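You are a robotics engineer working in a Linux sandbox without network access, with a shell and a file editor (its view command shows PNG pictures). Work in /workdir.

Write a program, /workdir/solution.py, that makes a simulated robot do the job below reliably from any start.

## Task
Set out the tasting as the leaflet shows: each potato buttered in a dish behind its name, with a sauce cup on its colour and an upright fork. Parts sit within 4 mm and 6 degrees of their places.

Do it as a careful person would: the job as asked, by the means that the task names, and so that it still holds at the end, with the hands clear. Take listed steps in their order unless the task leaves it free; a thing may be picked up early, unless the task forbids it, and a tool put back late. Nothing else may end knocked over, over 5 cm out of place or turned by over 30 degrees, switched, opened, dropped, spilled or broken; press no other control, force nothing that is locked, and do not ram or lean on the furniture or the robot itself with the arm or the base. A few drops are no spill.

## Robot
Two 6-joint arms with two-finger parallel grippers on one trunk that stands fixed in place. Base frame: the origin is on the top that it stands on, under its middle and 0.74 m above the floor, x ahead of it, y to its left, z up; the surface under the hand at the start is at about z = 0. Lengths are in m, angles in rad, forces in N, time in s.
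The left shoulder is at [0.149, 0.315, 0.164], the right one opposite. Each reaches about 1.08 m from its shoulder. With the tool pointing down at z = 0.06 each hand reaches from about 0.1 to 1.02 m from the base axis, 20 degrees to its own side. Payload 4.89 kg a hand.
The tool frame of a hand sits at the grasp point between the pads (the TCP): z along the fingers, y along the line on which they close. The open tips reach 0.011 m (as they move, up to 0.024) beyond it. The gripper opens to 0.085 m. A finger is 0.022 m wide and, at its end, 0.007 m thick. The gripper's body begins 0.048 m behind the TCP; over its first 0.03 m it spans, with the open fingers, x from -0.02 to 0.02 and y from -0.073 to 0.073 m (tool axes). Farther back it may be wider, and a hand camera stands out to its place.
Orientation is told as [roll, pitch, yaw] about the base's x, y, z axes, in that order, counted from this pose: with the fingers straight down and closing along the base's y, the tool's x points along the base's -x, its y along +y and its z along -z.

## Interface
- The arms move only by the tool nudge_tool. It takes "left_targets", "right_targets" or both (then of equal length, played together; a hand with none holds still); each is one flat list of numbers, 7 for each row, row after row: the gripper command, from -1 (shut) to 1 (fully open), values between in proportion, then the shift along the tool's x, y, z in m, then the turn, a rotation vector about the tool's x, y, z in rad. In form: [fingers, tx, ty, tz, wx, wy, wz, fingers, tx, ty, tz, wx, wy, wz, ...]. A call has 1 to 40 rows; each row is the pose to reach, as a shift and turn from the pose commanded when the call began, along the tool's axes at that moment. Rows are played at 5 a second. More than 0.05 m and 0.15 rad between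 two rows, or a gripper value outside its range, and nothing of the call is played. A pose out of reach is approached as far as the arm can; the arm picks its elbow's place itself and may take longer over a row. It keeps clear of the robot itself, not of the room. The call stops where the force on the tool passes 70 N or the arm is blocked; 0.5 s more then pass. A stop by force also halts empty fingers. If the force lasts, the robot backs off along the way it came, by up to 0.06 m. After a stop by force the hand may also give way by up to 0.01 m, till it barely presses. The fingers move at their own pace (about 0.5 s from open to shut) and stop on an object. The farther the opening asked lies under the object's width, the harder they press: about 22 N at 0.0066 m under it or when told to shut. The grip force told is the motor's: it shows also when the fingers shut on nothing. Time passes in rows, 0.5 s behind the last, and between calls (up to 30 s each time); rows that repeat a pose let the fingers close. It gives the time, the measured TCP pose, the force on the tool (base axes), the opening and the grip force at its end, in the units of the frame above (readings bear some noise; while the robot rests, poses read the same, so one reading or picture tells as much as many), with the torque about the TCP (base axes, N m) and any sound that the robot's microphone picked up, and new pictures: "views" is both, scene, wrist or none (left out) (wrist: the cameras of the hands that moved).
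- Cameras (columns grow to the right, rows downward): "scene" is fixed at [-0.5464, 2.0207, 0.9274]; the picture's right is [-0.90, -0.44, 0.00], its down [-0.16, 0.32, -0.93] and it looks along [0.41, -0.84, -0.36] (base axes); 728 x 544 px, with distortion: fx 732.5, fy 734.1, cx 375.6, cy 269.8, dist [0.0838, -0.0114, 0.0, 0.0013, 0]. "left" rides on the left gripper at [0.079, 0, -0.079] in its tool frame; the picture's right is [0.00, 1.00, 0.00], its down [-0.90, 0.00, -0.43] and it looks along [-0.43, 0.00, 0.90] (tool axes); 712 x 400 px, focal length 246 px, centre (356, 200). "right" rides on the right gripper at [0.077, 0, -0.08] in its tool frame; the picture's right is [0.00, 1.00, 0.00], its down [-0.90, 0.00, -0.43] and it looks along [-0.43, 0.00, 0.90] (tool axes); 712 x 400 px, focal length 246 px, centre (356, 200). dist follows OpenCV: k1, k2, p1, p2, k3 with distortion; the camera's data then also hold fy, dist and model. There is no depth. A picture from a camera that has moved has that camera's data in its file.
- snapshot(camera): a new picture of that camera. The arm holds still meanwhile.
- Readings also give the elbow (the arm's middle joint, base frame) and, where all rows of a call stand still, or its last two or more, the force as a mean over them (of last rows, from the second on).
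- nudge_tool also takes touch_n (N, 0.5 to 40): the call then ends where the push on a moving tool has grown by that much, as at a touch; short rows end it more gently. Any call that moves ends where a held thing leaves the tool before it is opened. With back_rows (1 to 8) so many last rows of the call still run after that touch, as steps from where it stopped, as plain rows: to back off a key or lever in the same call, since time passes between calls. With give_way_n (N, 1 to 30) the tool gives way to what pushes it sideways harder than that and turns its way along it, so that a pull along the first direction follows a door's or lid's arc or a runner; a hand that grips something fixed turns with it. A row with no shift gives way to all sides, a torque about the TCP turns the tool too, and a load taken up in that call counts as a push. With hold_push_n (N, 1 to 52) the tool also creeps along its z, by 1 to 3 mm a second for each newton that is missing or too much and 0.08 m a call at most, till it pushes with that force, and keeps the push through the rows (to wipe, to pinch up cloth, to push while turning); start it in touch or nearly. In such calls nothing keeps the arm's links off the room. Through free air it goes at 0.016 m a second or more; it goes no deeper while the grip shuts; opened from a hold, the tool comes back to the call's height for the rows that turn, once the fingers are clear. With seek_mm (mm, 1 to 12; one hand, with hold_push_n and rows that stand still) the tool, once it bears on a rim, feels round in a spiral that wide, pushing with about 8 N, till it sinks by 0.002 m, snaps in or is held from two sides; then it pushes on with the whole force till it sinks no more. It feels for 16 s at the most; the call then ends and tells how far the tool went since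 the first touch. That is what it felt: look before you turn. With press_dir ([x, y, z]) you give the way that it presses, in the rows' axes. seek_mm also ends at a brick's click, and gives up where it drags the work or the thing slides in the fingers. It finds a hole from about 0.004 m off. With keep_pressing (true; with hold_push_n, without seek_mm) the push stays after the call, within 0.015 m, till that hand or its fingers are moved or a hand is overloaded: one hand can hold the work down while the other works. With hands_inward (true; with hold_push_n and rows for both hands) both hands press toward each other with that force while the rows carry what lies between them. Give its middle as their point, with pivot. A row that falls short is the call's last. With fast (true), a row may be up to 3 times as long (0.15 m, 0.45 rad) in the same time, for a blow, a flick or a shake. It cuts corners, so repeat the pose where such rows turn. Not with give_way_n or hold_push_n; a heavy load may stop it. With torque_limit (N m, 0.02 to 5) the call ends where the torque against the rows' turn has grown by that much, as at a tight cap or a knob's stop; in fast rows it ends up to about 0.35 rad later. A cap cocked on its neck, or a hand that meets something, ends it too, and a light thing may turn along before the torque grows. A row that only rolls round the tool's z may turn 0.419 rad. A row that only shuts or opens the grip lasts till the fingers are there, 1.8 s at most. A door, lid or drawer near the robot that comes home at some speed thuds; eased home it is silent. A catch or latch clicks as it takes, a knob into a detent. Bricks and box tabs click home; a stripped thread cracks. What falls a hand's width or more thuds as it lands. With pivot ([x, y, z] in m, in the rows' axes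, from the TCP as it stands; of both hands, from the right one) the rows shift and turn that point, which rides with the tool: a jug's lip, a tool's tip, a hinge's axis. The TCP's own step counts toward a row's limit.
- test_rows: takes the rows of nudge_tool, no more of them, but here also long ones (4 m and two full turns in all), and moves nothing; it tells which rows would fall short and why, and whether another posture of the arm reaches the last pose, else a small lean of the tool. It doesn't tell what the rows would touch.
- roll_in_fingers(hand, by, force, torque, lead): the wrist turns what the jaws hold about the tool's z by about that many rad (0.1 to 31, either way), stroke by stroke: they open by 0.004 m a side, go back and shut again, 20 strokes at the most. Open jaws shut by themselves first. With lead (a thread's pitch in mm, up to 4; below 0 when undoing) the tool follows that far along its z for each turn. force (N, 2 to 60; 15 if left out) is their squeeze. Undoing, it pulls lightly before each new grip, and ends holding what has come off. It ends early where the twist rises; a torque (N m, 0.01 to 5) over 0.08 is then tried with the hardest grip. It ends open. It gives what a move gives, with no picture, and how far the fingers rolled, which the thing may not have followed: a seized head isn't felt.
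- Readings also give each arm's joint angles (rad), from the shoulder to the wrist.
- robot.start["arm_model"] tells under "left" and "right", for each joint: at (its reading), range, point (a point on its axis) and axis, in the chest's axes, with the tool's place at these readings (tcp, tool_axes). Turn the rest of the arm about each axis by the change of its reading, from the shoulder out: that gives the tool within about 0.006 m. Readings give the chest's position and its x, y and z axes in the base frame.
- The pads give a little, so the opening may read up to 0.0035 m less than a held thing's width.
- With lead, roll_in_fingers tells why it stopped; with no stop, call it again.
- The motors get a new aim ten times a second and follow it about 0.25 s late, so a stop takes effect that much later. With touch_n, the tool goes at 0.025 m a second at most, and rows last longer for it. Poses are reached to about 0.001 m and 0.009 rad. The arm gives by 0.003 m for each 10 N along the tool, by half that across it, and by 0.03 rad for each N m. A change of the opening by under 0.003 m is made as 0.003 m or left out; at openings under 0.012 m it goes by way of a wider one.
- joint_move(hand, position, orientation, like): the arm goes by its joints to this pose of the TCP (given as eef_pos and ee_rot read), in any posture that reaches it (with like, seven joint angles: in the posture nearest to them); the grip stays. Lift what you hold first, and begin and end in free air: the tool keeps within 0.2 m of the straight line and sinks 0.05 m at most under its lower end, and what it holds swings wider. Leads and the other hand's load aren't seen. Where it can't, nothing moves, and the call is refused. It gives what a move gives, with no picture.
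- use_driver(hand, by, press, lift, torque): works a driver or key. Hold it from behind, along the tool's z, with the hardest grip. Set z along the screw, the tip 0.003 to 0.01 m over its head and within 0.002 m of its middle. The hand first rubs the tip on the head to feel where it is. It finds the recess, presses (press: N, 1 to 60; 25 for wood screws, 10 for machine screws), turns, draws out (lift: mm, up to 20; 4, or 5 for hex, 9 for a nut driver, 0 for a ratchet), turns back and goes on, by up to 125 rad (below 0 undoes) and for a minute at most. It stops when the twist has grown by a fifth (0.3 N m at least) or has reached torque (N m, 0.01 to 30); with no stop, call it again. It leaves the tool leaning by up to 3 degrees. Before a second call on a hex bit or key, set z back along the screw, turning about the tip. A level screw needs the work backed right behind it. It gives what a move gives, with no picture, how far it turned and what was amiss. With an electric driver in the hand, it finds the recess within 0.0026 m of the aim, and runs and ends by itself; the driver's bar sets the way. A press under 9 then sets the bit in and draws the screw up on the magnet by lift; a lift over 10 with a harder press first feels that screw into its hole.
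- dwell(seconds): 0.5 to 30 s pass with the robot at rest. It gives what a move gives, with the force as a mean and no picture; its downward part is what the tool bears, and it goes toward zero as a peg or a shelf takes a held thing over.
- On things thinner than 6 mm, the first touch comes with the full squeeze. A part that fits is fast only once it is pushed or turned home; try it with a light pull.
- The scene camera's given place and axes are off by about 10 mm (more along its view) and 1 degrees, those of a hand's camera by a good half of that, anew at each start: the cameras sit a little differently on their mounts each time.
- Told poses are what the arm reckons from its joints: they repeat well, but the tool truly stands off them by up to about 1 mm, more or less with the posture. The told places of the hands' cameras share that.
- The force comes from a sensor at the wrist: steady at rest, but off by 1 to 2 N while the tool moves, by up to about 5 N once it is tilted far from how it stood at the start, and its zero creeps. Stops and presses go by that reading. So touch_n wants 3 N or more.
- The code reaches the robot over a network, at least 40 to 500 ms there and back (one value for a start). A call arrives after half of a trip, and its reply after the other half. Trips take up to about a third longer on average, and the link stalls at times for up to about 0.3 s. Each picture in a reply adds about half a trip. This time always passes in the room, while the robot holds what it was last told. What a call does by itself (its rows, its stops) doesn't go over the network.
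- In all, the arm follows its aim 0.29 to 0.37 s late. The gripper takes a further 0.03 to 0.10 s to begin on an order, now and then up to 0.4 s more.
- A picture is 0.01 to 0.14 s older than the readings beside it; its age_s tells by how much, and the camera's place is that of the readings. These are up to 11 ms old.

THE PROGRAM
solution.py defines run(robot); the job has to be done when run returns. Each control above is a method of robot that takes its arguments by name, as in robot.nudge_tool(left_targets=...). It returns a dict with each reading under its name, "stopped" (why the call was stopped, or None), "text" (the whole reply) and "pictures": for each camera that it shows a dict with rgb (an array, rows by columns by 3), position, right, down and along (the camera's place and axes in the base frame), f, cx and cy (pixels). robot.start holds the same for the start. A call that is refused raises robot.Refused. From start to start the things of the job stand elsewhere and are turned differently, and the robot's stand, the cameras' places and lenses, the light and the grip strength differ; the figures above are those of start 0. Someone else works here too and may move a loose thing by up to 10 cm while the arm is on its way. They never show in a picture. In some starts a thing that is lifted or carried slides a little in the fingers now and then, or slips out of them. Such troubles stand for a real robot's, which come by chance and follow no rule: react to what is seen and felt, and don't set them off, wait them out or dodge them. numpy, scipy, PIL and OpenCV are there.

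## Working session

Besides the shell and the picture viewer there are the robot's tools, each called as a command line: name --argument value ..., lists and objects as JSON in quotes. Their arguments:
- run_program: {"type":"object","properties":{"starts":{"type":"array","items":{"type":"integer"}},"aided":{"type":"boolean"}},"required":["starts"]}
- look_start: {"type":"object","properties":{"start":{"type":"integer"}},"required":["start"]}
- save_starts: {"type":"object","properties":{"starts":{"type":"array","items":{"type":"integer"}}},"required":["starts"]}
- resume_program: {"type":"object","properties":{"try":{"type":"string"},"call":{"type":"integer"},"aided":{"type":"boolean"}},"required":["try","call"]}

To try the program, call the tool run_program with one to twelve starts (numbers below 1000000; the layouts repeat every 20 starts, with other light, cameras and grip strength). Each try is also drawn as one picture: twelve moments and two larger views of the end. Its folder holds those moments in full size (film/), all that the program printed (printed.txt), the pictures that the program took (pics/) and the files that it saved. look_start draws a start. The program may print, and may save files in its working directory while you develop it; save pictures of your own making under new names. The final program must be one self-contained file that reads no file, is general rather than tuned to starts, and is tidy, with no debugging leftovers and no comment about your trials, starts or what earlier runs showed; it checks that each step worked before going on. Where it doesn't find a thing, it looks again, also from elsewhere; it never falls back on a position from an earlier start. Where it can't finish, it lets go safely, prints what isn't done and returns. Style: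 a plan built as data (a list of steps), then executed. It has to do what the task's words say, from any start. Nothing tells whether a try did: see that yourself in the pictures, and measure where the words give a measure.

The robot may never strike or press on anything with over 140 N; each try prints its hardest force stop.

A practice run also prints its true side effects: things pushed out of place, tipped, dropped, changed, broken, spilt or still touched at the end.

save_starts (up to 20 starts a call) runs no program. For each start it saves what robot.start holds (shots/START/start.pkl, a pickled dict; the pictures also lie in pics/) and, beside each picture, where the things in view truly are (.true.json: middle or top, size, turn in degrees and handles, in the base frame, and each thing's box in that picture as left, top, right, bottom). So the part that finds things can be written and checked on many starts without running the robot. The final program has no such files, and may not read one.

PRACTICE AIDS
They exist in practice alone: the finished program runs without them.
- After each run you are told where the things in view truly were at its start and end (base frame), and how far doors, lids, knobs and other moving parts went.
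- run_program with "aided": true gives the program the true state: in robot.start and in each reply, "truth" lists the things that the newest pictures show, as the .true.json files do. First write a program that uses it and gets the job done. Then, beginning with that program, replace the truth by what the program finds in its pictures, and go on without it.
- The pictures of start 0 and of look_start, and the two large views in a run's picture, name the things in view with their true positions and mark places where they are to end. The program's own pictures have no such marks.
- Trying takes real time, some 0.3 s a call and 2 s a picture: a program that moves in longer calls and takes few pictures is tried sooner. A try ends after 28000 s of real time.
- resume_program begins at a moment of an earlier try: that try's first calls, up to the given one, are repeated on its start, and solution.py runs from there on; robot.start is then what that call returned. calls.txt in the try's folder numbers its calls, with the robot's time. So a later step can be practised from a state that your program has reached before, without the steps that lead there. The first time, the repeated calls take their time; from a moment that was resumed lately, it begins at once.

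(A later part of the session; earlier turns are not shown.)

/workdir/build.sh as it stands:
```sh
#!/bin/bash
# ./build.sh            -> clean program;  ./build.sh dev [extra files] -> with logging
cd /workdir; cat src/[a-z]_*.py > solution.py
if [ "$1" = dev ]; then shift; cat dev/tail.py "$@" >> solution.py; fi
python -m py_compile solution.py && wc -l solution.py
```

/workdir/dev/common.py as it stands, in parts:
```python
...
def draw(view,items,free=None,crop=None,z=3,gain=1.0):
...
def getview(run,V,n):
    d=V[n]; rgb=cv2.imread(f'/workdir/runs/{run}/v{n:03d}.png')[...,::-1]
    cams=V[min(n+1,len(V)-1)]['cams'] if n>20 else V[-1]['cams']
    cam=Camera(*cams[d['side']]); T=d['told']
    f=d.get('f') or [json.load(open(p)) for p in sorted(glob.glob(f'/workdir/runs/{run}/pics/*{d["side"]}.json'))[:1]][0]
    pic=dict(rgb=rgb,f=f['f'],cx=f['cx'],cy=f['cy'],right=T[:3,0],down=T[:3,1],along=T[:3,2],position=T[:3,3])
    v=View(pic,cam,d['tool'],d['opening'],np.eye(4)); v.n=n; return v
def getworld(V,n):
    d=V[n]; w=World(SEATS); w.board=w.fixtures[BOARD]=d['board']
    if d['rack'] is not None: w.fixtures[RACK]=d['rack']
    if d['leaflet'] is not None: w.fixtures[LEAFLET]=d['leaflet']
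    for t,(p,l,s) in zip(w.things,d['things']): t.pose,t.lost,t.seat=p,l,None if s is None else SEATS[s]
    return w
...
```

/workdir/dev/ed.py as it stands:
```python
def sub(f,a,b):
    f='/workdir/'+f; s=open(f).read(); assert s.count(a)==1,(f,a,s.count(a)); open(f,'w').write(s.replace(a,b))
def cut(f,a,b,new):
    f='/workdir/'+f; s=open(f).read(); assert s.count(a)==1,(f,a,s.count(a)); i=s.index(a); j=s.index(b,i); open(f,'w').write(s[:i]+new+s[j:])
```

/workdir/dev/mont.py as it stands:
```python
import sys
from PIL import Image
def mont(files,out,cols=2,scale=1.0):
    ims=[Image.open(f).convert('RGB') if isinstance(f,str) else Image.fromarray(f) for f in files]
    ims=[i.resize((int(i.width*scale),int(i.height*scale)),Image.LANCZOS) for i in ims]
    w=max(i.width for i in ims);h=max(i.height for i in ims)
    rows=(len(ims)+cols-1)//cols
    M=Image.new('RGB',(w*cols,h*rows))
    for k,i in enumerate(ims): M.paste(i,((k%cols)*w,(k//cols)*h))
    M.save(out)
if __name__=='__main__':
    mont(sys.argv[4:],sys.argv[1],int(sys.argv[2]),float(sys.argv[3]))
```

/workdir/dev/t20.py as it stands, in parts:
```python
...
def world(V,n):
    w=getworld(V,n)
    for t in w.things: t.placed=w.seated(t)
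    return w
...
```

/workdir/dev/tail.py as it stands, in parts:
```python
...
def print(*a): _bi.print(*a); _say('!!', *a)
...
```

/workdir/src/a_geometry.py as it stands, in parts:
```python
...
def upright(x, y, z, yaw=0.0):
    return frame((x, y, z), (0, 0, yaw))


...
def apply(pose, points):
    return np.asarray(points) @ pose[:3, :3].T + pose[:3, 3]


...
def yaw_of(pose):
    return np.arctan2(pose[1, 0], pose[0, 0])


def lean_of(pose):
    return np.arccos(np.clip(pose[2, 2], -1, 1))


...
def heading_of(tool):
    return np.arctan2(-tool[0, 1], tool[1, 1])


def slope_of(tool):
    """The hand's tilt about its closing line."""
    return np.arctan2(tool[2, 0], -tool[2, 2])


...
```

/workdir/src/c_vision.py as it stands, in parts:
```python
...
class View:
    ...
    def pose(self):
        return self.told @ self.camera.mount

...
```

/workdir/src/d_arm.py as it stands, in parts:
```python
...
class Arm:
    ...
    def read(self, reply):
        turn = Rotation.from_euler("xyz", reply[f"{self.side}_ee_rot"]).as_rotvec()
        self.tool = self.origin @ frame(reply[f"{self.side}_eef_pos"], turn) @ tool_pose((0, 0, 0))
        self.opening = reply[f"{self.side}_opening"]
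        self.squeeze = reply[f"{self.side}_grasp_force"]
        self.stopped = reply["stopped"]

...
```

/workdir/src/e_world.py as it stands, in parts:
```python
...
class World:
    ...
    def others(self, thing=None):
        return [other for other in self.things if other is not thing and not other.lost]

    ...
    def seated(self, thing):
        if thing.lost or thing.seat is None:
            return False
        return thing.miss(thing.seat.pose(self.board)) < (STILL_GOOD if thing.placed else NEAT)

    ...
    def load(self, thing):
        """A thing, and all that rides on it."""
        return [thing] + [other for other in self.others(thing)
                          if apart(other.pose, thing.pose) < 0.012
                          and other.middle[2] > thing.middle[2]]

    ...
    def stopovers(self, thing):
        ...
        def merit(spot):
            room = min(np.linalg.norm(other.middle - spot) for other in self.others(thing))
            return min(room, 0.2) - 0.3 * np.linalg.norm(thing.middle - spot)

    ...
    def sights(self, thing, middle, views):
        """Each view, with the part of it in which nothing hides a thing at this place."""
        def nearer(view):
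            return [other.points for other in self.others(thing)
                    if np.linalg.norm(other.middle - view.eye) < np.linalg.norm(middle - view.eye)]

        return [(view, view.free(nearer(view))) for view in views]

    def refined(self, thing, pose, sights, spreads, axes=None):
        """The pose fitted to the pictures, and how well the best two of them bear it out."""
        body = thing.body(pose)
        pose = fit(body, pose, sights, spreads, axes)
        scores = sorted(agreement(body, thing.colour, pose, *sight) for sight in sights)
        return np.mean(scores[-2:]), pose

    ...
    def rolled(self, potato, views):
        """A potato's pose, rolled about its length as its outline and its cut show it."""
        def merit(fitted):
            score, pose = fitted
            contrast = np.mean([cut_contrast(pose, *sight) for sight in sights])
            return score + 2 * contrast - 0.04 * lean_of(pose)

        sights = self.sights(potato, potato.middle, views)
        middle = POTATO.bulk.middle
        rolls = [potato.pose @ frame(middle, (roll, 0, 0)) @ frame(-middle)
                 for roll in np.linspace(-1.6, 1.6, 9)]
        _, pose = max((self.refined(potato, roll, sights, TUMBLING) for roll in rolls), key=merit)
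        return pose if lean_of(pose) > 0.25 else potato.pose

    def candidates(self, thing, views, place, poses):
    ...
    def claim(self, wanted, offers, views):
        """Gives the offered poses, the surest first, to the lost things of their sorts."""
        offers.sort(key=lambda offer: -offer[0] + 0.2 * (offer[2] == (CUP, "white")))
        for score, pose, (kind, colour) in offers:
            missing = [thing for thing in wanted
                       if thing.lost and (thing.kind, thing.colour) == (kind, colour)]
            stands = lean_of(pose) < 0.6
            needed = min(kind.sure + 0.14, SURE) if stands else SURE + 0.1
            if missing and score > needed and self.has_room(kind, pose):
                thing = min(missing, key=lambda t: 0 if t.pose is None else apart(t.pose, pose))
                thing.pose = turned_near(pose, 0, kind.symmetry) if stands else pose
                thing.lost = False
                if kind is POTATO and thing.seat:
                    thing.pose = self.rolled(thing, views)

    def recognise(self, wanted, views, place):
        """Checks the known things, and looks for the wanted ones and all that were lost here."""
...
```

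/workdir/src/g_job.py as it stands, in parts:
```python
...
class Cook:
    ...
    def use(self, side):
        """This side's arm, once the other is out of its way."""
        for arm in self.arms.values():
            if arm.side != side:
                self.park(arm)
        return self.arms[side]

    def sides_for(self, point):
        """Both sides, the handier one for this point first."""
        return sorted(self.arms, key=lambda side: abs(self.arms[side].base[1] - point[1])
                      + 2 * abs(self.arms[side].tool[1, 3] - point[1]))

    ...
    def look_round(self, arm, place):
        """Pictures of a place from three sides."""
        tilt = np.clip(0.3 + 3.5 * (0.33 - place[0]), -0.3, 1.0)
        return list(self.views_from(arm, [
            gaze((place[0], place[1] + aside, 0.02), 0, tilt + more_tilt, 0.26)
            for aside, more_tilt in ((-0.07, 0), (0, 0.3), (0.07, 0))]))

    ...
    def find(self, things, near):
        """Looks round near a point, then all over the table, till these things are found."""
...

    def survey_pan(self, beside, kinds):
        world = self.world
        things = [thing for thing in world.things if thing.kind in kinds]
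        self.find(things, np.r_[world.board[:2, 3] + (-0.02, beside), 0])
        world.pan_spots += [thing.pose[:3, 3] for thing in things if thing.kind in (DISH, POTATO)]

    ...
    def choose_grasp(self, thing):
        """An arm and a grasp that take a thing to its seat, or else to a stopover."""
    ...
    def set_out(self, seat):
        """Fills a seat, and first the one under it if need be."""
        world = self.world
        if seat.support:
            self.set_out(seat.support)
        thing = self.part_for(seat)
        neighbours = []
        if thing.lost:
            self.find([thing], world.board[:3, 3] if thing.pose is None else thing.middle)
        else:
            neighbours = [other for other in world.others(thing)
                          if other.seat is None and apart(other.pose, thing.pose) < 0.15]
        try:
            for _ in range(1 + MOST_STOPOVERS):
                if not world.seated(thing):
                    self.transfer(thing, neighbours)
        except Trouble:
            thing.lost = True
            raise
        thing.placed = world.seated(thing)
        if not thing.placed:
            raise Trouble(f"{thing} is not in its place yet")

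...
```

```bash
cd /workdir && python - <<'E'
exec(open('dev/ed.py').read())
sub('src/e_world.py',"        return pose if lean_of(pose) > 0.25 else potato.pose\n","        return pose if max(lean_of(pose), lean_of(potato.pose)) > 0.25 else potato.pose\n")
sub('src/e_world.py','''                if kind is POTATO and thing.seat:
                    thing.pose = self.rolled(thing, views)
''','')
sub('src/g_job.py','''    def survey_pan(self''','''    def find_again(self, thing):
        """Finds a lost thing; a potato is then looked at closely, as it may have rolled over."""
        self.find([thing], self.world.board[:3, 3] if thing.pose is None else thing.middle)
        if thing.kind is POTATO:
            views = self.look_round(self.use(self.sides_for(thing.middle)[0]), thing.middle)
            if views:
                thing.pose = self.world.rolled(thing, views)

    def survey_pan(self''')
sub('src/g_job.py',"            self.find([thing], world.board[:3, 3] if thing.pose is None else thing.middle)\n","            self.find_again(thing)\n")
sub('src/e_world.py','''            room = min(np.linalg.norm(other.middle - spot) for other in self.others(thing))
            return min(room, 0.2) - 0.3''','''            rooms = [np.linalg.norm(other.middle - spot) for other in self.others(thing)]
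            return min(rooms + [0.2]) - 0.3''')
E
cd dev; cat > t23.py <<'E'
from common import *
class FakeRobot:
    Refused=Exception
    start=pickle.load(open('/workdir/shots/0/start.pkl','rb'))
    def test_rows(s,**k): return dict(text='')
for run,ns in (('022_start1',(137,138,139)),('022_start2',(111,112,113)),('022_start3',(107,108,109)),('022_start1',(54,55,56))):
    V=load(run); vs=[getview(run,V,k) for k in ns]; w=getworld(V,ns[0])
    for t in w.things: t.placed=w.seated(t)
    w0=getworld(V,18); w.pan_spots=[t.pose[:3,3] for t in w0.things if t.kind in (DISH,POTATO) and t.pose[2,3]<.01]
    lost=[t for t in w.things if t.lost]; w.recognise(lost,vs,lost[0].middle)
    c=Cook(FakeRobot(),SEATS); c.world=w; c.use=lambda side:c.arms[side]
    for t in lost:
        print(run,t,t.lost,t.middle,np.degrees([lean_of(t.pose)]))
        if t.lost: continue
        t0=time.time()
        try:
            arm,g=c.choose_grasp(t); pick=t.pose@g.hold; put=w.board@g.goal@g.hold
            print('  ',arm.side,g.final,f'cost {g.cost:.2f} w {g.width} open {g.opening}','pick',pick[:3,3],np.array([heading_of(pick),slope_of(pick)]),'put',put[:3,3],np.array([heading_of(put),slope_of(put),lean_of(g.goal)]),f'{time.time()-t0:.1f}s')
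        except Trouble as e: print('  ',e,time.time()-t0)
E
timeout 570 python t23.py
```

```text
022_start1 the brown fork True [ 0.46 -0.19  0.01] [90.]
022_start2 the brown fork False [0.44 0.03 0.03] [90.]
   right False cost 2.02 w 0.012 open 0.020999999999999998 pick [0.44 0.03 0.05] [-1.8 -0.3] put [0.42 0.37 0.05] [-0.    1.27  0.  ] 0.6s
022_start3 the brown fork False [ 0.42 -0.07  0.03] [90.]
   right False cost 1.31 w 0.012 open 0.017 pick [ 0.42 -0.06  0.05] [1.55 0.15] put [ 0.43 -0.34  0.03] [0.51 0.15 1.57] 2.4s
022_start1 the russet potato False [ 0.31 -0.18  0.02] [0.]
   right True cost 2.00 w 0.076 open 0.085 pick [ 0.31 -0.18  0.03] [-1.25  0.15] put [0.37 0.15 0.05] [1.62 0.15 0.  ] 0.4s
```

```bash
cd /workdir && grep -n -A12 "view 137" runs/022_start1/out.txt | cut -c1-220 | head -40; ./build.sh dev
```

```text
814:  view 137
815-   #625 t1040.3 r n6 [ 487.1 -188.9  187.6] [-0.004, 0.129, 0.0] ask 85.0 op 85.3/0.0 F[0.5, 0.4, 0.6] 
816-  view 138
817-   #628 t1042.4 r n6 [ 437.1 -120.3  187.3] [0.005, -0.174, -0.002] ask 85.0 op 85.3/0.1 F[0.8, 0.0, -0.1] 
818-  view 139
819-  track the white dish ok [0.81, 0.76, 0.81, 0.81] moved [ 0.1 -0.6  0. ] SEAT 1.6mm 1.7deg | err [-0.2 -1.5 -0.8] -0.9 tilt 0
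820-  track the gold potato ok [0.73, 0.65, 0.73, 0.73] moved [-0.3 -1.5  0. ] SEAT 1.1mm 2.7deg | err [-0.4 -1.9  0. ] -2.9 tilt 0
821-  track the purple potato ok [0.74, 0.74, 0.66, 0.74] moved [-0.1 -0.3  0. ] SEAT 0.5mm 0.5deg 
822-  track the yellow butter cube ok [0.71, 0.71, 0.71, 0.71] moved [-0.1 -0.2  0. ] SEAT 1.6mm 0.7deg | err [ 0.3 -1.  -0.8] 0.4 tilt 0
823-  track the yellow butter cube ok [0.62, 0.62, 0.44, 0.62] moved [-0.  -0.2  0. ] SEAT 0.3mm 1.0deg | err [  3.5 -84.   -0.8] 0.8 tilt 0
824-  track the brown fork ok [0.72, 0.72, 0.72, 0.72] moved [-0.2 -0.5  0. ] SEAT 0.3mm 0.0deg | err [ 0.1 -1.5  0.5] -0.2 tilt 0
825-  track the brown fork ok [0.66, 0.66, 0.66, 0.66] moved [-0.2 -0.4  0. ] SEAT 0.3mm 0.0deg | err [ 0.3 -0.6  0.5] 1.8 tilt 0
826-  cand the brown fork 1.3s 0.37@54,-9
1708 solution.py
```

run_program --starts '[100,101,102,103,104,105]'

```text
start 100: the program ran to its end; ended at 768 s after 470 calls; force stops 0; side effects: none; picture: runs/023_start100/film.png
truly, at the start (base frame, m): tasting board middle [0.363, 0.03, 0.012], turned -91.0 degrees; oval dish middle [0.285, 0.308, 0.013], turned -85.0 degrees; baked russet potato middle [0.405, -0.251, 0.021], turned 7.0 degrees; orange sauce cup middle [0.307, 0.479, 0.021], turned -87.0 degrees; tasting fork middle [0.193, -0.257, 0.055], turned -87.0 degrees; oval dish middle [0.28, 0.398, 0.013], turned -90.0 degrees; baked red potato middle [0.293, -0.257, 0.021], turned 0.0 degrees; butter cube middle [0.321, -0.419, 0.013], turned -91.0 degrees; white sauce cup middle [0.451, 0.488, 0.021], turned -87.0 degrees; oval dish middle [0.421, 0.316, 0.013], turned -88.0 degrees; baked gold potato middle [0.41, -0.333, 0.021], turned 5.0 degrees; butter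 cube middle [0.377, -0.416, 0.013], turned -86.0 degrees; green sauce cup middle [0.235, 0.475, 0.021], turned -87.0 degrees; oval dish middle [0.416, 0.405, 0.013], turned -85.0 degrees; baked purple potato middle [0.298, -0.339, 0.021], turned -2.0 degrees; butter cube middle [0.433, -0.412, 0.013], turned -82.0 degrees
truly, at the end (base frame, m): tasting board middle [0.363, 0.03, 0.012], turned -91.0 degrees; oval dish middle [0.387, -0.097, 0.029], turned -91.0 degrees; baked russet potato middle [0.389, 0.156, 0.042], turned 0.0 degrees; butter cube middle [0.387, -0.095, 0.062], turned -90.0 degrees; orange sauce cup middle [0.304, 0.156, 0.033], turned -87.0 degrees; tasting fork middle [0.459, -0.098, 0.055], turned -91.0 degrees; oval dish middle [0.388, 0.072, 0.029], turned -91.0 degrees; baked red potato middle [0.389, 0.072, 0.042], turned 1.0 degrees; butter cube middle [0.387, -0.011, 0.062], turned -90.0 degrees; white sauce cup middle [0.303, 0.072, 0.033], turned -86.0 degrees; tasting fork middle [0.46, -0.013, 0.055], turned -91.0 degrees; oval dish middle [0.389, -0.013, 0.029], turned -91.0 degrees; baked gold potato middle [0.388, -0.012, 0.042], turned 0.0 degrees; butter cube middle [0.39, 0.157, 0.062], turned -91.0 degrees; green sauce cup middle [0.303, -0.012, 0.033], turned -88.0 degrees; tasting fork middle [0.46, 0.071, 0.055], turned -91.0 degrees
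The tasting is set out.

start 101: the program ran to its end; ended at 865 s after 447 calls; force stops 0; side effects: none; picture: runs/023_start101/film.png
truly, at the start (base frame, m): tasting board middle [0.348, 0.024, 0.012], turned -87.0 degrees; oval dish middle [0.263, 0.282, 0.013], turned -88.0 degrees; baked russet potato middle [0.442, -0.282, 0.021], turned 2.0 degrees; butter cube middle [0.288, -0.44, 0.013], turned -89.0 degrees; orange sauce cup middle [0.295, 0.452, 0.021], turned -90.0 degrees; tasting fork middle [0.23, -0.269, 0.055], turned -92.0 degrees; oval dish middle [0.263, 0.372, 0.013], turned -93.0 degrees; baked red potato middle [0.33, -0.278, 0.021], turned -5.0 degrees; butter cube middle [0.344, -0.442, 0.013], turned -96.0 degrees; white sauce cup middle [0.439, 0.452, 0.021], turned -90.0 degrees; tasting fork middle [0.229, -0.313, 0.055], turned -92.0 degrees; oval dish middle [0.399, 0.282, 0.013], turned -91.0 degrees; baked gold potato middle [0.44, -0.364, 0.021], turned 0.0 degrees; butter cube middle [0.4, -0.443, 0.013], turned -91.0 degrees; green sauce cup middle [0.223, 0.452, 0.021], turned -90.0 degrees; tasting fork middle [0.228, -0.357, 0.055], turned -92.0 degrees
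truly, at the end (base frame, m): tasting board middle [0.348, 0.024, 0.012], turned -87.0 degrees; oval dish middle [0.374, -0.017, 0.029], turned -87.0 degrees; baked russet potato middle [0.368, 0.151, 0.042], turned 4.0 degrees; orange sauce cup middle [0.282, 0.148, 0.033], turned -87.0 degrees; tasting fork middle [0.45, -0.097, 0.055], turned -87.0 degrees; oval dish middle [0.367, 0.151, 0.029], turned -87.0 degrees; baked red potato middle [0.371, 0.067, 0.042], turned 3.0 degrees; butter cube middle [0.367, 0.151, 0.062], turned -87.0 degrees; white sauce cup middle [0.286, 0.064, 0.033], turned -86.0 degrees; tasting fork middle [0.447, -0.013, 0.055], turned -88.0 degrees; oval dish middle [0.379, -0.1, 0.029], turned -88.0 degrees; baked gold potato middle [0.375, -0.016, 0.042], turned 1.0 degrees; butter cube middle [0.376, -0.017, 0.062], turned -87.0 degrees; green sauce cup middle [0.291, -0.02, 0.033], turned -88.0 degrees; tasting fork middle [0.443, 0.071, 0.055], turned -87.0 degrees; oval dish middle [0.372, 0.068, 0.029], turned -87.0 degrees
The tasting is set out.

start 102: the program ran to its end; ended at 834 s after 510 calls; force stops 0; side effects: none; picture: runs/023_start102/film.png
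truly, at the start (base frame, m): tasting board middle [0.351, 0.015, 0.012], turned -88.0 degrees; oval dish middle [0.263, 0.282, 0.013], turned -88.0 degrees; baked russet potato middle [0.413, -0.283, 0.021], turned 2.0 degrees; butter cube middle [0.257, -0.44, 0.013], turned -89.0 degrees; orange sauce cup middle [0.295, 0.452, 0.021], turned -90.0 degrees; tasting fork middle [0.202, -0.268, 0.055], turned -92.0 degrees; oval dish middle [0.263, 0.372, 0.013], turned -93.0 degrees; baked red potato middle [0.301, -0.278, 0.021], turned -5.0 degrees; butter cube middle [0.313, -0.442, 0.013], turned -96.0 degrees; white sauce cup middle [0.439, 0.452, 0.021], turned -90.0 degrees; tasting fork middle [0.2, -0.312, 0.055], turned -92.0 degrees; oval dish middle [0.399, 0.282, 0.013], turned -91.0 degrees; baked gold potato middle [0.41, -0.365, 0.021], turned 0.0 degrees; butter cube middle [0.369, -0.444, 0.013], turned -91.0 degrees; green sauce cup middle [0.223, 0.452, 0.021], turned -90.0 degrees; tasting fork middle [0.198, -0.356, 0.055], turned -92.0 degrees
truly, at the end (base frame, m): tasting board middle [0.351, 0.015, 0.012], turned -88.0 degrees; oval dish middle [0.377, -0.026, 0.029], turned -88.0 degrees; baked russet potato middle [0.371, 0.142, 0.042], turned 3.0 degrees; butter cube middle [0.377, -0.026, 0.062], turned -88.0 degrees; orange sauce cup middle [0.286, 0.138, 0.033], turned -87.0 degrees; tasting fork middle [0.453, -0.107, 0.055], turned -87.0 degrees; oval dish middle [0.37, 0.142, 0.029], turned -88.0 degrees; baked red potato middle [0.375, 0.059, 0.042], turned 2.0 degrees; butter cube middle [0.371, 0.142, 0.062], turned -88.0 degrees; white sauce cup middle [0.29, 0.054, 0.033], turned -87.0 degrees; tasting fork middle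 [0.45, -0.023, 0.055], turned -88.0 degrees; oval dish middle [0.381, -0.11, 0.029], turned -88.0 degrees; baked gold potato middle [0.378, -0.026, 0.042], turned 2.0 degrees; green sauce cup middle [0.293, -0.03, 0.033], turned -87.0 degrees; tasting fork middle [0.446, 0.06, 0.055], turned -87.0 degrees; oval dish middle [0.374, 0.058, 0.029], turned -88.0 degrees
setting out the dish at RUSSET: the white dish slipped out of the fingers
setting out the potato at PURPLE: the purple potato is not where it was
The tasting is set out.

start 103: the program ran to its end; ended at 815 s after 468 calls; force stops 0; side effects: none; picture: runs/023_start103/film.png
truly, at the start (base frame, m): tasting board middle [0.331, 0.03, 0.012], turned -91.0 degrees; oval dish middle [0.285, 0.315, 0.013], turned -81.0 degrees; baked russet potato middle [0.422, -0.264, 0.021], turned 2.0 degrees; orange sauce cup middle [0.295, 0.488, 0.021], turned -83.0 degrees; oval dish middle [0.274, 0.404, 0.013], turned -86.0 degrees; baked red potato middle [0.31, -0.259, 0.021], turned -5.0 degrees; white sauce cup middle [0.438, 0.506, 0.021], turned -83.0 degrees; tasting fork middle [0.209, -0.293, 0.055], turned -92.0 degrees; oval dish middle [0.42, 0.332, 0.013], turned -84.0 degrees; baked gold potato middle [0.419, -0.345, 0.021], turned 0.0 degrees; green sauce cup middle [0.224, 0.478, 0.021], turned -83.0 degrees; tasting fork middle [0.207, -0.337, 0.055], turned -92.0 degrees; oval dish middle [0.408, 0.422, 0.013], turned -81.0 degrees; butter cube middle [0.434, -0.427, 0.013], turned -87.0 degrees; pink sauce cup middle [0.366, 0.497, 0.021], turned -83.0 degrees; tasting fork middle [0.205, -0.381, 0.055], turned -92.0 degrees
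truly, at the end (base frame, m): tasting board middle [0.331, 0.03, 0.012], turned -91.0 degrees; oval dish middle [0.354, -0.096, 0.029], turned -91.0 degrees; baked russet potato middle [0.359, 0.156, 0.042], turned 0.0 degrees; orange sauce cup middle [0.274, 0.157, 0.033], turned -83.0 degrees; tasting fork middle [0.426, -0.098, 0.055], turned -90.0 degrees; oval dish middle [0.355, 0.073, 0.029], turned -89.0 degrees; baked red potato middle [0.357, 0.072, 0.042], turned -1.0 degrees; butter cube middle [0.358, 0.155, 0.062], turned -91.0 degrees; white sauce cup middle [0.273, 0.074, 0.033], turned -84.0 degrees; tasting fork middle [0.427, -0.014, 0.055], turned -91.0 degrees; oval dish middle [0.356, -0.011, 0.029], turned -90.0 degrees; baked gold potato middle [0.356, -0.012, 0.042], turned -2.0 degrees; butter cube middle [0.355, -0.013, 0.062], turned -91.0 degrees; green sauce cup middle [0.27, -0.01, 0.033], turned -83.0 degrees; tasting fork middle [0.429, 0.07, 0.055], turned -91.0 degrees; oval dish middle [0.359, 0.156, 0.029], turned -92.0 degrees
setting out the dish at RED: the white dish is not between the fingers
The tasting is set out.

start 104: the program ran to its end; ended at 965 s after 505 calls; force stops 0; side effects: none; picture: runs/023_start104/film.png
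truly, at the start (base frame, m): tasting board middle [0.322, 0.109, 0.012], turned -90.0 degrees; oval dish middle [0.267, 0.423, 0.013], turned -93.0 degrees; baked russet potato middle [0.404, -0.177, 0.021], turned 4.0 degrees; butter cube middle [0.256, -0.34, 0.013], turned -87.0 degrees; orange sauce cup middle [0.314, 0.589, 0.021], turned -95.0 degrees; tasting fork middle [0.192, -0.172, 0.055], turned -90.0 degrees; oval dish middle [0.275, 0.512, 0.013], turned -98.0 degrees; baked red potato middle [0.292, -0.177, 0.021], turned -3.0 degrees; butter cube middle [0.312, -0.34, 0.013], turned -94.0 degrees; white sauce cup middle [0.457, 0.577, 0.021], turned -95.0 degrees; tasting fork middle [0.192, -0.216, 0.055], turned -90.0 degrees; oval dish middle [0.403, 0.411, 0.013], turned -96.0 degrees; baked gold potato middle [0.405, -0.259, 0.021], turned 2.0 degrees; butter cube middle [0.368, -0.34, 0.013], turned -89.0 degrees; green sauce cup middle [0.242, 0.595, 0.021], turned -95.0 degrees; tasting fork middle [0.193, -0.26, 0.055], turned -90.0 degrees
truly, at the end (base frame, m): tasting board middle [0.322, 0.109, 0.012], turned -90.0 degrees; oval dish middle [0.347, 0.067, 0.029], turned -90.0 degrees; baked russet potato middle [0.346, 0.235, 0.042], turned 1.0 degrees; butter cube middle [0.347, 0.067, 0.062], turned -90.0 degrees; orange sauce cup middle [0.262, 0.234, 0.033], turned -95.0 degrees; tasting fork middle [0.421, -0.017, 0.055], turned -89.0 degrees; oval dish middle [0.347, 0.235, 0.029], turned -90.0 degrees; baked red potato middle [0.347, 0.151, 0.042], turned 0.0 degrees; butter cube middle [0.346, 0.234, 0.062], turned -89.0 degrees; white sauce cup middle [0.262, 0.151, 0.033], turned -95.0 degrees; tasting fork middle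 [0.42, 0.068, 0.055], turned -90.0 degrees; oval dish middle [0.349, -0.017, 0.029], turned -90.0 degrees; baked gold potato middle [0.348, 0.067, 0.042], turned 0.0 degrees; butter cube middle [0.347, 0.151, 0.062], turned -90.0 degrees; green sauce cup middle [0.263, 0.067, 0.033], turned -94.0 degrees; tasting fork middle [0.419, 0.152, 0.055], turned -90.0 degrees
The tasting is set out.

start 105: the program ran to its end; ended at 831 s after 448 calls; force stops 0; side effects: none; picture: runs/023_start105/film.png
truly, at the start (base frame, m): tasting board middle [0.353, 0.013, 0.012], turned -89.0 degrees; oval dish middle [0.263, 0.282, 0.013], turned -88.0 degrees; baked russet potato middle [0.437, -0.293, 0.021], turned 1.0 degrees; butter cube middle [0.28, -0.448, 0.013], turned -90.0 degrees; orange sauce cup middle [0.295, 0.452, 0.021], turned -90.0 degrees; tasting fork middle [0.226, -0.276, 0.055], turned -93.0 degrees; oval dish middle [0.263, 0.372, 0.013], turned -93.0 degrees; baked red potato middle [0.325, -0.287, 0.021], turned -6.0 degrees; butter cube middle [0.336, -0.451, 0.013], turned -97.0 degrees; white sauce cup middle [0.439, 0.452, 0.021], turned -90.0 degrees; tasting fork middle [0.224, -0.32, 0.055], turned -93.0 degrees; oval dish middle [0.399, 0.282, 0.013], turned -91.0 degrees; baked gold potato middle [0.433, -0.374, 0.021], turned -1.0 degrees; butter cube middle [0.392, -0.453, 0.013], turned -92.0 degrees; green sauce cup middle [0.223, 0.452, 0.021], turned -90.0 degrees; tasting fork middle [0.221, -0.364, 0.055], turned -93.0 degrees
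truly, at the end (base frame, m): tasting board middle [0.353, 0.013, 0.012], turned -89.0 degrees; oval dish middle [0.379, -0.028, 0.029], turned -88.0 degrees; baked russet potato middle [0.374, 0.139, 0.042], turned 2.0 degrees; butter cube middle [0.377, 0.056, 0.062], turned -89.0 degrees; orange sauce cup middle [0.29, 0.138, 0.033], turned -88.0 degrees; tasting fork middle [0.452, -0.111, 0.055], turned -89.0 degrees; oval dish middle [0.375, 0.14, 0.029], turned -89.0 degrees; baked red potato middle [0.378, 0.056, 0.042], turned 1.0 degrees; butter cube middle [0.374, 0.14, 0.062], turned -88.0 degrees; white sauce cup middle [0.291, 0.054, 0.033], turned -89.0 degrees; tasting fork middle [0.451, -0.027, 0.055], turned -88.0 degrees; oval dish middle [0.381, -0.113, 0.029], turned -88.0 degrees; baked gold potato middle [0.379, -0.028, 0.042], turned 1.0 degrees; butter cube middle [0.378, -0.028, 0.062], turned -89.0 degrees; green sauce cup middle [0.294, -0.03, 0.033], turned -89.0 degrees; tasting fork middle [0.449, 0.057, 0.055], turned -89.0 degrees
The tasting is set out.
```

```bash
cd /workdir; ls runs/023_start102 | grep -v '^v[0-9]'; ls runs/023_start102/film; for d in runs/023_*; do tail -1 $d/out.txt; done; grep -n -B14 -A25 "slipped" runs/023_start102/out.txt | cut -c1-200; grep -n -B10 -A16 "between the f" runs/023_start103/out.txt | cut -c1-200
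```

```text
calls.txt
film
film.png
out.txt
pics
printed.txt
solution.py
views.pkl
00_0s.png
01_31s.png
02_75s.png
03_105s.png
04_149s.png
05_189s.png
06_276s.png
07_346s.png
08_481s.png
09_600s.png
10_780s.png
11_834s.png
FINAL d1:1.2/0.8 d2:0.7/0.6 d0:0.4/0.5 d3:1.7/2.7 p0:0.4/0.9 p1:0.8/1.6 p2:0.5/0.3 p3:1.8/0.1 b2:1.5/0.0 b1:1.1/0.3 b3:1.4/0.5 b0:1.3/0.9 s3:1.5/0.0 s2:1.1/0.0 s1:0.3/0.0 s0:0.8/0.0 f3:1.0/0.0 f2:0.3/0.0 f0:0.3/0.0 f1:0.3/0.0
FINAL d0:1.0/0.1 d3:0.6/0.4 d1:1.1/1.3 d2:1.0/1.4 p0:1.5/0.8 p1:0.9/0.4 p2:0.6/2.1 p3:1.2/0.5 b2:0.8/0.8 b0:0.5/0.4 b1:1.3/0.4 b3:0.6/0.4 s3:0.2/0.0 s2:0.7/0.0 s1:0.7/0.0 s0:0.7/0.0 f3:0.2/0.0 f0:0.4/0.0 f2:0.4/0.0 f1:0.2/0.0
FINAL d0:0.8/0.2 d2:0.3/0.2 d1:0.4/0.7 d3:0.4/0.0 p0:0.8/2.2 p1:1.4/0.0 p2:1.0/1.1 p3:0.8/0.9 b0:0.6/0.2 b3:0.6/0.8 b2:0.5/0.4 b1:0.4/0.2 s3:1.7/0.0 s2:1.2/0.0 s1:0.2/0.0 s0:0.4/0.0 f3:0.4/0.0 f2:1.0/0.0 f0:0.2/0.0 f1:0.9/0.0
FINAL d1:2.3/1.6 d0:0.6/1.0 d3:0.3/0.1 d2:1.3/1.4 p0:1.2/0.9 p1:0.5/0.4 p2:1.3/1.2 p3:0.7/0.1 b0:0.5/0.3 b2:0.6/0.0 b1:0.9/0.4 b3:1.5/0.3 s3:0.5/0.0 s2:0.6/0.0 s1:0.8/0.0 s0:1.2/0.0 f3:0.8/0.0 f2:0.4/0.0 f1:0.9/0.0 f0:0.6/0.0
FINAL d2:0.8/0.1 d1:0.3/0.2 d0:1.6/1.1 d3:0.8/0.3 p0:0.5/1.0 p1:0.4/0.1 p2:0.9/0.7 p3:1.2/0.1 b0:0.4/0.2 b2:0.4/0.1 b3:1.3/0.1 b1:0.2/0.1 s3:0.5/0.0 s2:0.4/0.0 s1:1.0/0.0 s0:0.8/0.0 f1:0.2/0.0 f2:0.9/0.0 f3:0.4/0.0 f0:0.9/0.0
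FINAL d0:1.1/0.5 d1:0.7/0.2 d2:0.8/0.9 d3:0.5/1.0 p0:1.1/1.1 p1:1.5/0.0 p2:0.6/1.0 p3:0.8/0.7 b2:1.0/0.3 b1:0.7/0.5 b0:0.9/0.4 b3:0.8/0.2 s3:1.3/0.0 s2:0.7/0.0 s1:0.5/0.0 s0:0.9/0.0 f3:0.6/0.0 f2:0.5/0.0 f1:0.8/0.0 f0:0.5/0.0
159-   #119 t182.3 l n12 [266.3 371.9  95.8] [0.005, 0.297, -0.052] ask 73.6 op 74.1/0.1 F[-0.5, -0.2, -0.4] 
160-  view 31
161-  track the white dish ok [0.92, 0.92] moved [0.4 0.2 0. ]  
162-  track the green sauce cup ok [0.91, 0.91] moved [ 0.1 -0.1  0. ]  
163-   #121 t187.3 l n20 [266.9 372.1  35.8] [-0.002, 0.304, -0.054] ask 73.6 op 74.1/0.0 F[-0.5, -0.3, 0.2] 
164-  view 32
165-  track the white dish ok [0.84, 0.84] moved [ 0.  -0.1  0. ]  
166-   #123 t188.7 l n2 [266.9 372.1  34.7] [-0.002, 0.304, -0.054] ask 73.6 op 74.1/0.1 F[-0.9, -0.8, 0.2] 
167-   #124 t189.8 l n1 [266.8 372.   34.7] [0.005, 0.297, -0.052] ask 60.6 op 60.7/0.1 F[-0.3, -0.6, -0.1] 
168-   #125 t190.9 l n1 [266.8 372.   34.8] [0.006, 0.299, -0.052] ask 51.6 op 58.0/20.5 F[-0.8, -0.3, 0.5] 
169-   #126 t193.5 l n9 [265.9 371.7  79.2] [-0.009, 0.297, -0.056] ask 51.6 op 58.0/20.6 F[-0.4, -0.3, -1.2] 
170-   #127 t195.7 l n18 [350.5 240.3  78.1] [0.004, 0.302, 0.021] ask 51.6 op 52.0/0.0 F[-0.7, -0.4, -0.6] stopped in row 9 (left hand): the held thing left the tool; the commanded pose is now the me
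171-   #128 t196.8 l n1 [350.5 240.4  78. ] [0.002, 0.3, 0.021] ask 63.6 op 63.9/0.0 F[-1.2, -0.6, -0.5] 
172-   #129 t198.5 l n5 [350.3 240.1 137.9] [0.002, 0.3, 0.021] ask 63.6 op 63.9/0.0 F[-0.9, -0.6, -1.0] 
173:!! setting out the dish at RUSSET: the white dish slipped out of the fingers
174-   #131 t200.5 l n6 [388.  170.2 183.8] [0.0, 0.246, 0.002] ask 85.0 op 84.9/0.0 F[-0.4, 0.1, -0.5] 
175-  view 33
176-   #134 t202.6 l n6 [434.1 240.5 164.1] [0.0, 0.543, 0.002] ask 85.0 op 84.9/0.0 F[-1.6, -0.6, -0.5] 
177-  view 34
178-   #137 t204.8 l n6 [386.8 310.5 184.3] [0.003, 0.239, 0.004] ask 85.0 op 84.9/0.1 F[-0.7, -0.8, -0.7] 
179-  view 35
180-  track the white dish ok [0.86, 0.86, 0.85, 0.85] moved [ 0.2 -0.   0. ] SEAT 0.5mm 0.1deg 
181-  track the pink sauce cup ok [0.87, 0.87, 0.87, 0.87] moved [-0.1  0.4  0. ]  
182-  track the orange sauce cup ok [0.87, 0.87, 0.87, 0.87] moved [0.  0.5 0. ]  
183-  cand the white dish 12.8s 0.91@32,28 0.64@33,28 0.54@37,14 0.53@33,28 0.49@33,28
184-  found the white dish [318.9 283.1   4.1] yaw 0.2 lean 0.0 
185-  grasp left cost 0.00 tilt 0.15 side -0 goal 0 w 0.0576 open 0.0736 0.1s
186-   #142 t221.1 l n7 [319.9 282.8  94.1] [-0.003, 0.148, 0.01] ask 73.6 op 74.1/0.0 F[-0.4, 0.0, 0.0] 
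187-  view 36
188-  track the white dish ok [0.91, 0.91] moved [ 0.1 -0.   0. ]  
189-   #144 t226.1 l n20 [320.6 283.   34.2] [-0.003, 0.15, 0.002] ask 73.6 op 74.1/0.0 F[-0.2, -0.2, -0.3] 
190-  view 37
191-  track the white dish ok [0.8, 0.8] moved [ 0.  -0.1  0. ]  
192-   #146 t227.4 l n2 [320.6 282.8  34.2] [0.007, 0.148, 0.009] ask 73.6 op 74.1/0.0 F[-0.4, -0.4, -0.3] 
193-   #147 t228.6 l n1 [320.6 282.8  34.2] [0.005, 0.148, 0.009] ask 60.6 op 60.7/0.1 F[-0.1, -0.2, -0.3] 
194-   #148 t230.3 l n1 [320.6 282.8  34.3] [0.005, 0.148, 0.009] ask 51.6 op 58.0/17.4 F[-0.1, -0.4, -0.2] 
195-   #149 t232.8 l n9 [319.8 282.7  78. ] [0.0, 0.154, 0.009] ask 51.6 op 58.0/17.6 F[-0.6, -0.4, -1.6] 
196-   #150 t236.1 l n13 [373.1 142.9  76. ] [-0.003, 0.145, 0.043] ask 51.6 op 58.0/16.9 F[0.0, 0.0, -1.0] 
197-  view 38
198-  hold unmoved 0.68 [0.8, 0.98, 0.98, 0.88, 0.8, 0.89, 0.88, 0.85, 0.78, 0.76] slid [-0.3 -0.  -0. ] [0. 0. 0.] 
117-== setting out the dish at RED
118-  grasp left cost 0.17 tilt 0.30 side -0 goal 0 w 0.0576 open 0.0736 0.2s
119-   #92 t146.2 l n14 [277.7 404.4  94. ] [0.0, 0.304, 0.07] ask 73.6 op 73.5/0.1 F[0.0, 0.6, 1.0] 
120-  view 24
121-  track the white dish ok [0.95, 0.61] moved [-0.1  0.7  0. ]  
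122-  track the green sauce cup ok [0.89, 0.89] moved [-0.1 -0.1  0. ]  
123-   #94 t151.3 l n20 [277.8 405.5  35.1] [-0.003, 0.297, 0.077] ask 73.6 op 73.5/0.1 F[-0.3, 0.7, 0.7] 
124-  view 25
125-  track the white dish LOST [0.06, 0.12] moved [0. 0. 0.]  
126-   #96 t153.4 l n5 [278.  405.1  95.4] [-0.003, 0.297, 0.077] ask 73.6 op 73.9/0.1 F[-0.1, 0.7, 0.3] 
127:!! setting out the dish at RED: the white dish is not between the fingers
128-   #98 t155.7 l n7 [354.5 334.5 168. ] [0.003, 0.496, 0.0] ask 85.0 op 85.1/0.0 F[-0.4, 1.0, 1.0] 
129-  view 26
130-   #101 t158.0 l n6 [394.2 405.  137.8] [-0.002, 0.796, 0.002] ask 85.0 op 85.1/0.0 F[-0.4, 1.6, 2.2] 
131-  view 27
132-   #104 t160.2 l n6 [354.  475.  167.8] [0.0, 0.496, -0.002] ask 85.0 op 85.1/0.1 F[-0.6, 0.4, 1.1] 
133-  view 28
134-  track the white dish ok [0.83, 0.79, 0.79, 0.83] moved [-0.3 -0.2  0. ]  
135-  track the pink sauce cup ok [0.93, 0.93, 0.93, 0.93] moved [-0.3  0.1  0. ]  
136-  track the green sauce cup ok [0.92, 0.92, 0.92, 0.92] moved [-0.2  0.1  0. ]  
137-  track the orange sauce cup ok [0.93, 0.93, 0.93, 0.93] moved [-0.3  0.   0. ]  
138-  cand the white dish 11.1s 0.83@30,31 0.79@30,31 0.75@29,31 0.66@29,31 0.61@29,31 0.47@30,32 0.47@23,49 0.45@11,44 0.43@32,31 0.39@22,49 0.37@34,50
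139-  found the white dish [298.3 312.2  -0.3] yaw 0.2 lean 5.5 
140-  grasp left cost 0.31 tilt 0.13 side -0 goal 0 w 0.0576 open 0.0736 0.1s
141-   #109 t175.5 l n9 [300.1 315.8  90.1] [-0.094, 0.152, -0.011] ask 73.6 op 74.5/0.1 F[0.0, 0.4, 0.4] 
142-  view 29
143-  track the white dish ok [0.78, 0.78] moved [1.3 0.9 0. ]  
```

View /workdir/runs/023_start102/film.png

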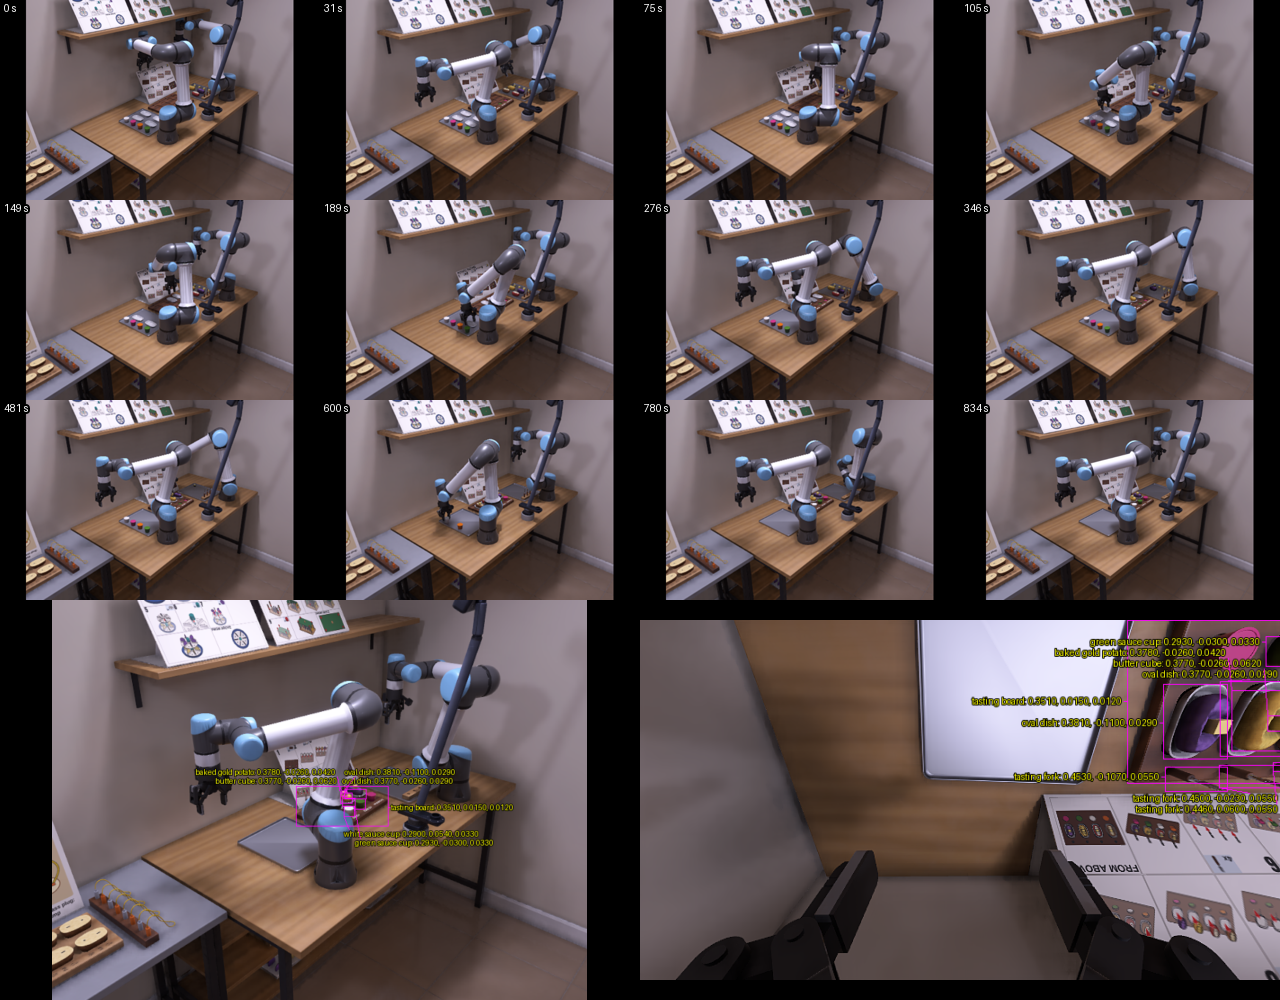

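```bash
cd /workdir/dev && sed -n 143,165p ../runs/023_start103/out.txt | cut -c1-180; cat > t24.py <<'E'
from common import *
run='023_start103'; V=load(run); vs=[getview(run,V,k) for k in (26,27,28)]; w=getworld(V,26)
t=[t for t in w.things if t.lost][0]
for x in (0.295,0.30,0.305):
  for y in (0.308,0.312,0.316):
    g=upright(x,y,PAN_FLOOR,0.0); S=w.sights(t,apply(g,t.kind.bulk.middle),vs)
    a=w.refined(t,g,S,[0.004,0.004,0.0005,0,0,0.1]); b=w.refined(t,g,S,[0.004,0.004,0.003,0,0,0.1]); c=w.refined(t,b[1],S,TUMBLING)
    print(*[f'{s:.2f} {p[:3,3]*1000} {np.degrees(yaw_of(p)):.1f} {np.degrees(lean_of(p)):.1f} |' for s,p in (a,b,c)])
ims=[draw(v,[(apply(a[1],DISH_RIM),(0,255,0)),(apply(c[1],DISH_RIM),(255,0,0))],crop=(a[1][:3,3],80),z=2) for v in vs+[getview(run,V,29)]]
mont(ims,'/tmp/m.png',4)
E
python t24.py
```

```text
  track the white dish ok [0.78, 0.78] moved [1.3 0.9 0. ]  
   #111 t180.6 l n20 [301.4 316.6  29.2] [-0.092, 0.152, -0.009] ask 73.6 op 74.5/0.0 F[0.2, 0.1, 0.6] 
  view 30
  track the white dish ok [0.62, 0.67] moved [2.1 0.7 0. ]  
   #113 t182.0 l n2 [303.2 317.4  29.4] [-0.101, 0.147, -0.03] ask 73.6 op 74.5/0.0 F[-0.5, 0.0, 0.8] 
   #114 t183.2 l n1 [303.2 317.5  29.4] [-0.101, 0.147, -0.03] ask 60.6 op 60.4/0.0 F[-0.7, 0.2, 0.8] 
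   #115 t184.4 l n1 [303.1 317.4  29.7] [-0.099, 0.143, -0.03] ask 51.6 op 57.6/21.0 F[-0.9, 0.7, 3.4] 
   #116 t187.2 l n10 [303.4 317.6  80. ] [-0.094, 0.152, -0.028] ask 51.6 op 57.6/21.1 F[-0.3, 0.4, -0.8] 
   #117 t191.5 l n18 [359.   72.5  75.3] [0.002, 0.122, -0.016] ask 51.6 op 57.6/21.4 F[-0.4, 0.3, -0.3] 
  view 31
  hold unmoved 0.53 [0.53, 0.68, 0.67, 0.66, 0.53, 0.55, 0.47, 0.69, 0.57, 0.53] slid [0. 0. 0.] [ 0. -0.  0.] 
  boardfit n 95 0.98 [0.  0.1]
   #119 t193.2 l n3 [358.   71.8  63.9] [0.002, 0.122, -0.016] ask 51.6 op 57.6/20.7 F[-0.4, 0.1, -0.2] 
   #120 t196.9 l n15 [357.9  72.   50.7] [-0.002, 0.127, -0.023] ask 51.6 op 57.6/20.6 F[-0.1, 0.3, -0.6] 
   #121 t198.1 l n1 [357.9  72.   50.7] [-0.002, 0.127, -0.023] ask 63.6 op 63.6/0.1 F[-0.2, -0.1, 0.2] 
   #122 t199.8 l n5 [358.3  72.7 110.5] [-0.002, 0.127, -0.023] ask 63.6 op 63.6/0.0 F[-0.2, 0.2, -0.1] 
  view 32
  track the white dish ok [0.91, 0.91] moved [-2.3  1.1  0. ] SEAT 2.5mm 1.5deg 
== setting out the dish at RUSSET
  grasp left cost 0.05 tilt 0.15 side -0 goal 0 w 0.0576 open 0.0736 0.2s
   #127 t204.1 l n12 [409.7 422.2  94.3] [-0.002, 0.153, 0.168] ask 73.6 op 73.5/0.0 F[-0.2, 0.2, 0.5] 
  view 33
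  track the white dish ok [0.97, 0.97] moved [0.2 0.4 0. ]  
0.44 [296.45 310.22   4.08] -2.0 0.0 | 0.43 [296.61 310.39   4.56] -2.0 0.0 | 0.78 [299.15 314.81   4.78] 1.3 5.6 |
0.76 [299.73 314.3    3.72] 0.7 0.0 | 0.79 [298.9  313.52   0.32] 2.2 0.0 | 0.82 [297.95 313.16  -0.75] 1.5 2.7 |
0.66 [295.78 314.75   3.68] -0.9 0.0 | 0.75 [294.82 313.55  -1.14] 1.2 0.0 | 0.77 [295.19 313.18  -1.7 ] 1.3 1.5 |
0.56 [299.96 312.16   3.99] -5.4 0.0 | 0.56 [299.94 311.87   3.93] -6.2 0.0 | 0.84 [298.3 312.2  -0.2] -0.1 5.7 |
0.78 [300.11 314.15   3.72] 1.8 0.0 | 0.79 [299.77 313.74   2.43] 1.7 0.0 | 0.83 [298.32 312.23  -0.29] 0.2 5.5 |
0.82 [299.59 315.66   3.94] 3.2 0.0 | 0.78 [298.65 313.53  -0.93] 2.5 0.0 | 0.82 [297.93 313.12  -0.84] 1.5 2.8 |
0.47 [304.33 311.81   4.09] -4.4 0.0 | 0.36 [304.56 309.62   2.36] -2.3 0.0 | 0.62 [300.2  312.07   0.41] -4.4 7.4 |
0.78 [300.15 314.13   3.74] 2.0 0.0 | 0.79 [299.92 313.78   2.65] 1.8 0.0 | 0.84 [298.32 312.21  -0.27] 0.2 5.6 |
0.69 [303.75 315.82   3.74] -0.6 0.0 | 0.75 [300.61 313.6   -1.56] 0.1 0.0 | 0.82 [297.9  313.12  -0.97] 1.4 2.8 |
```

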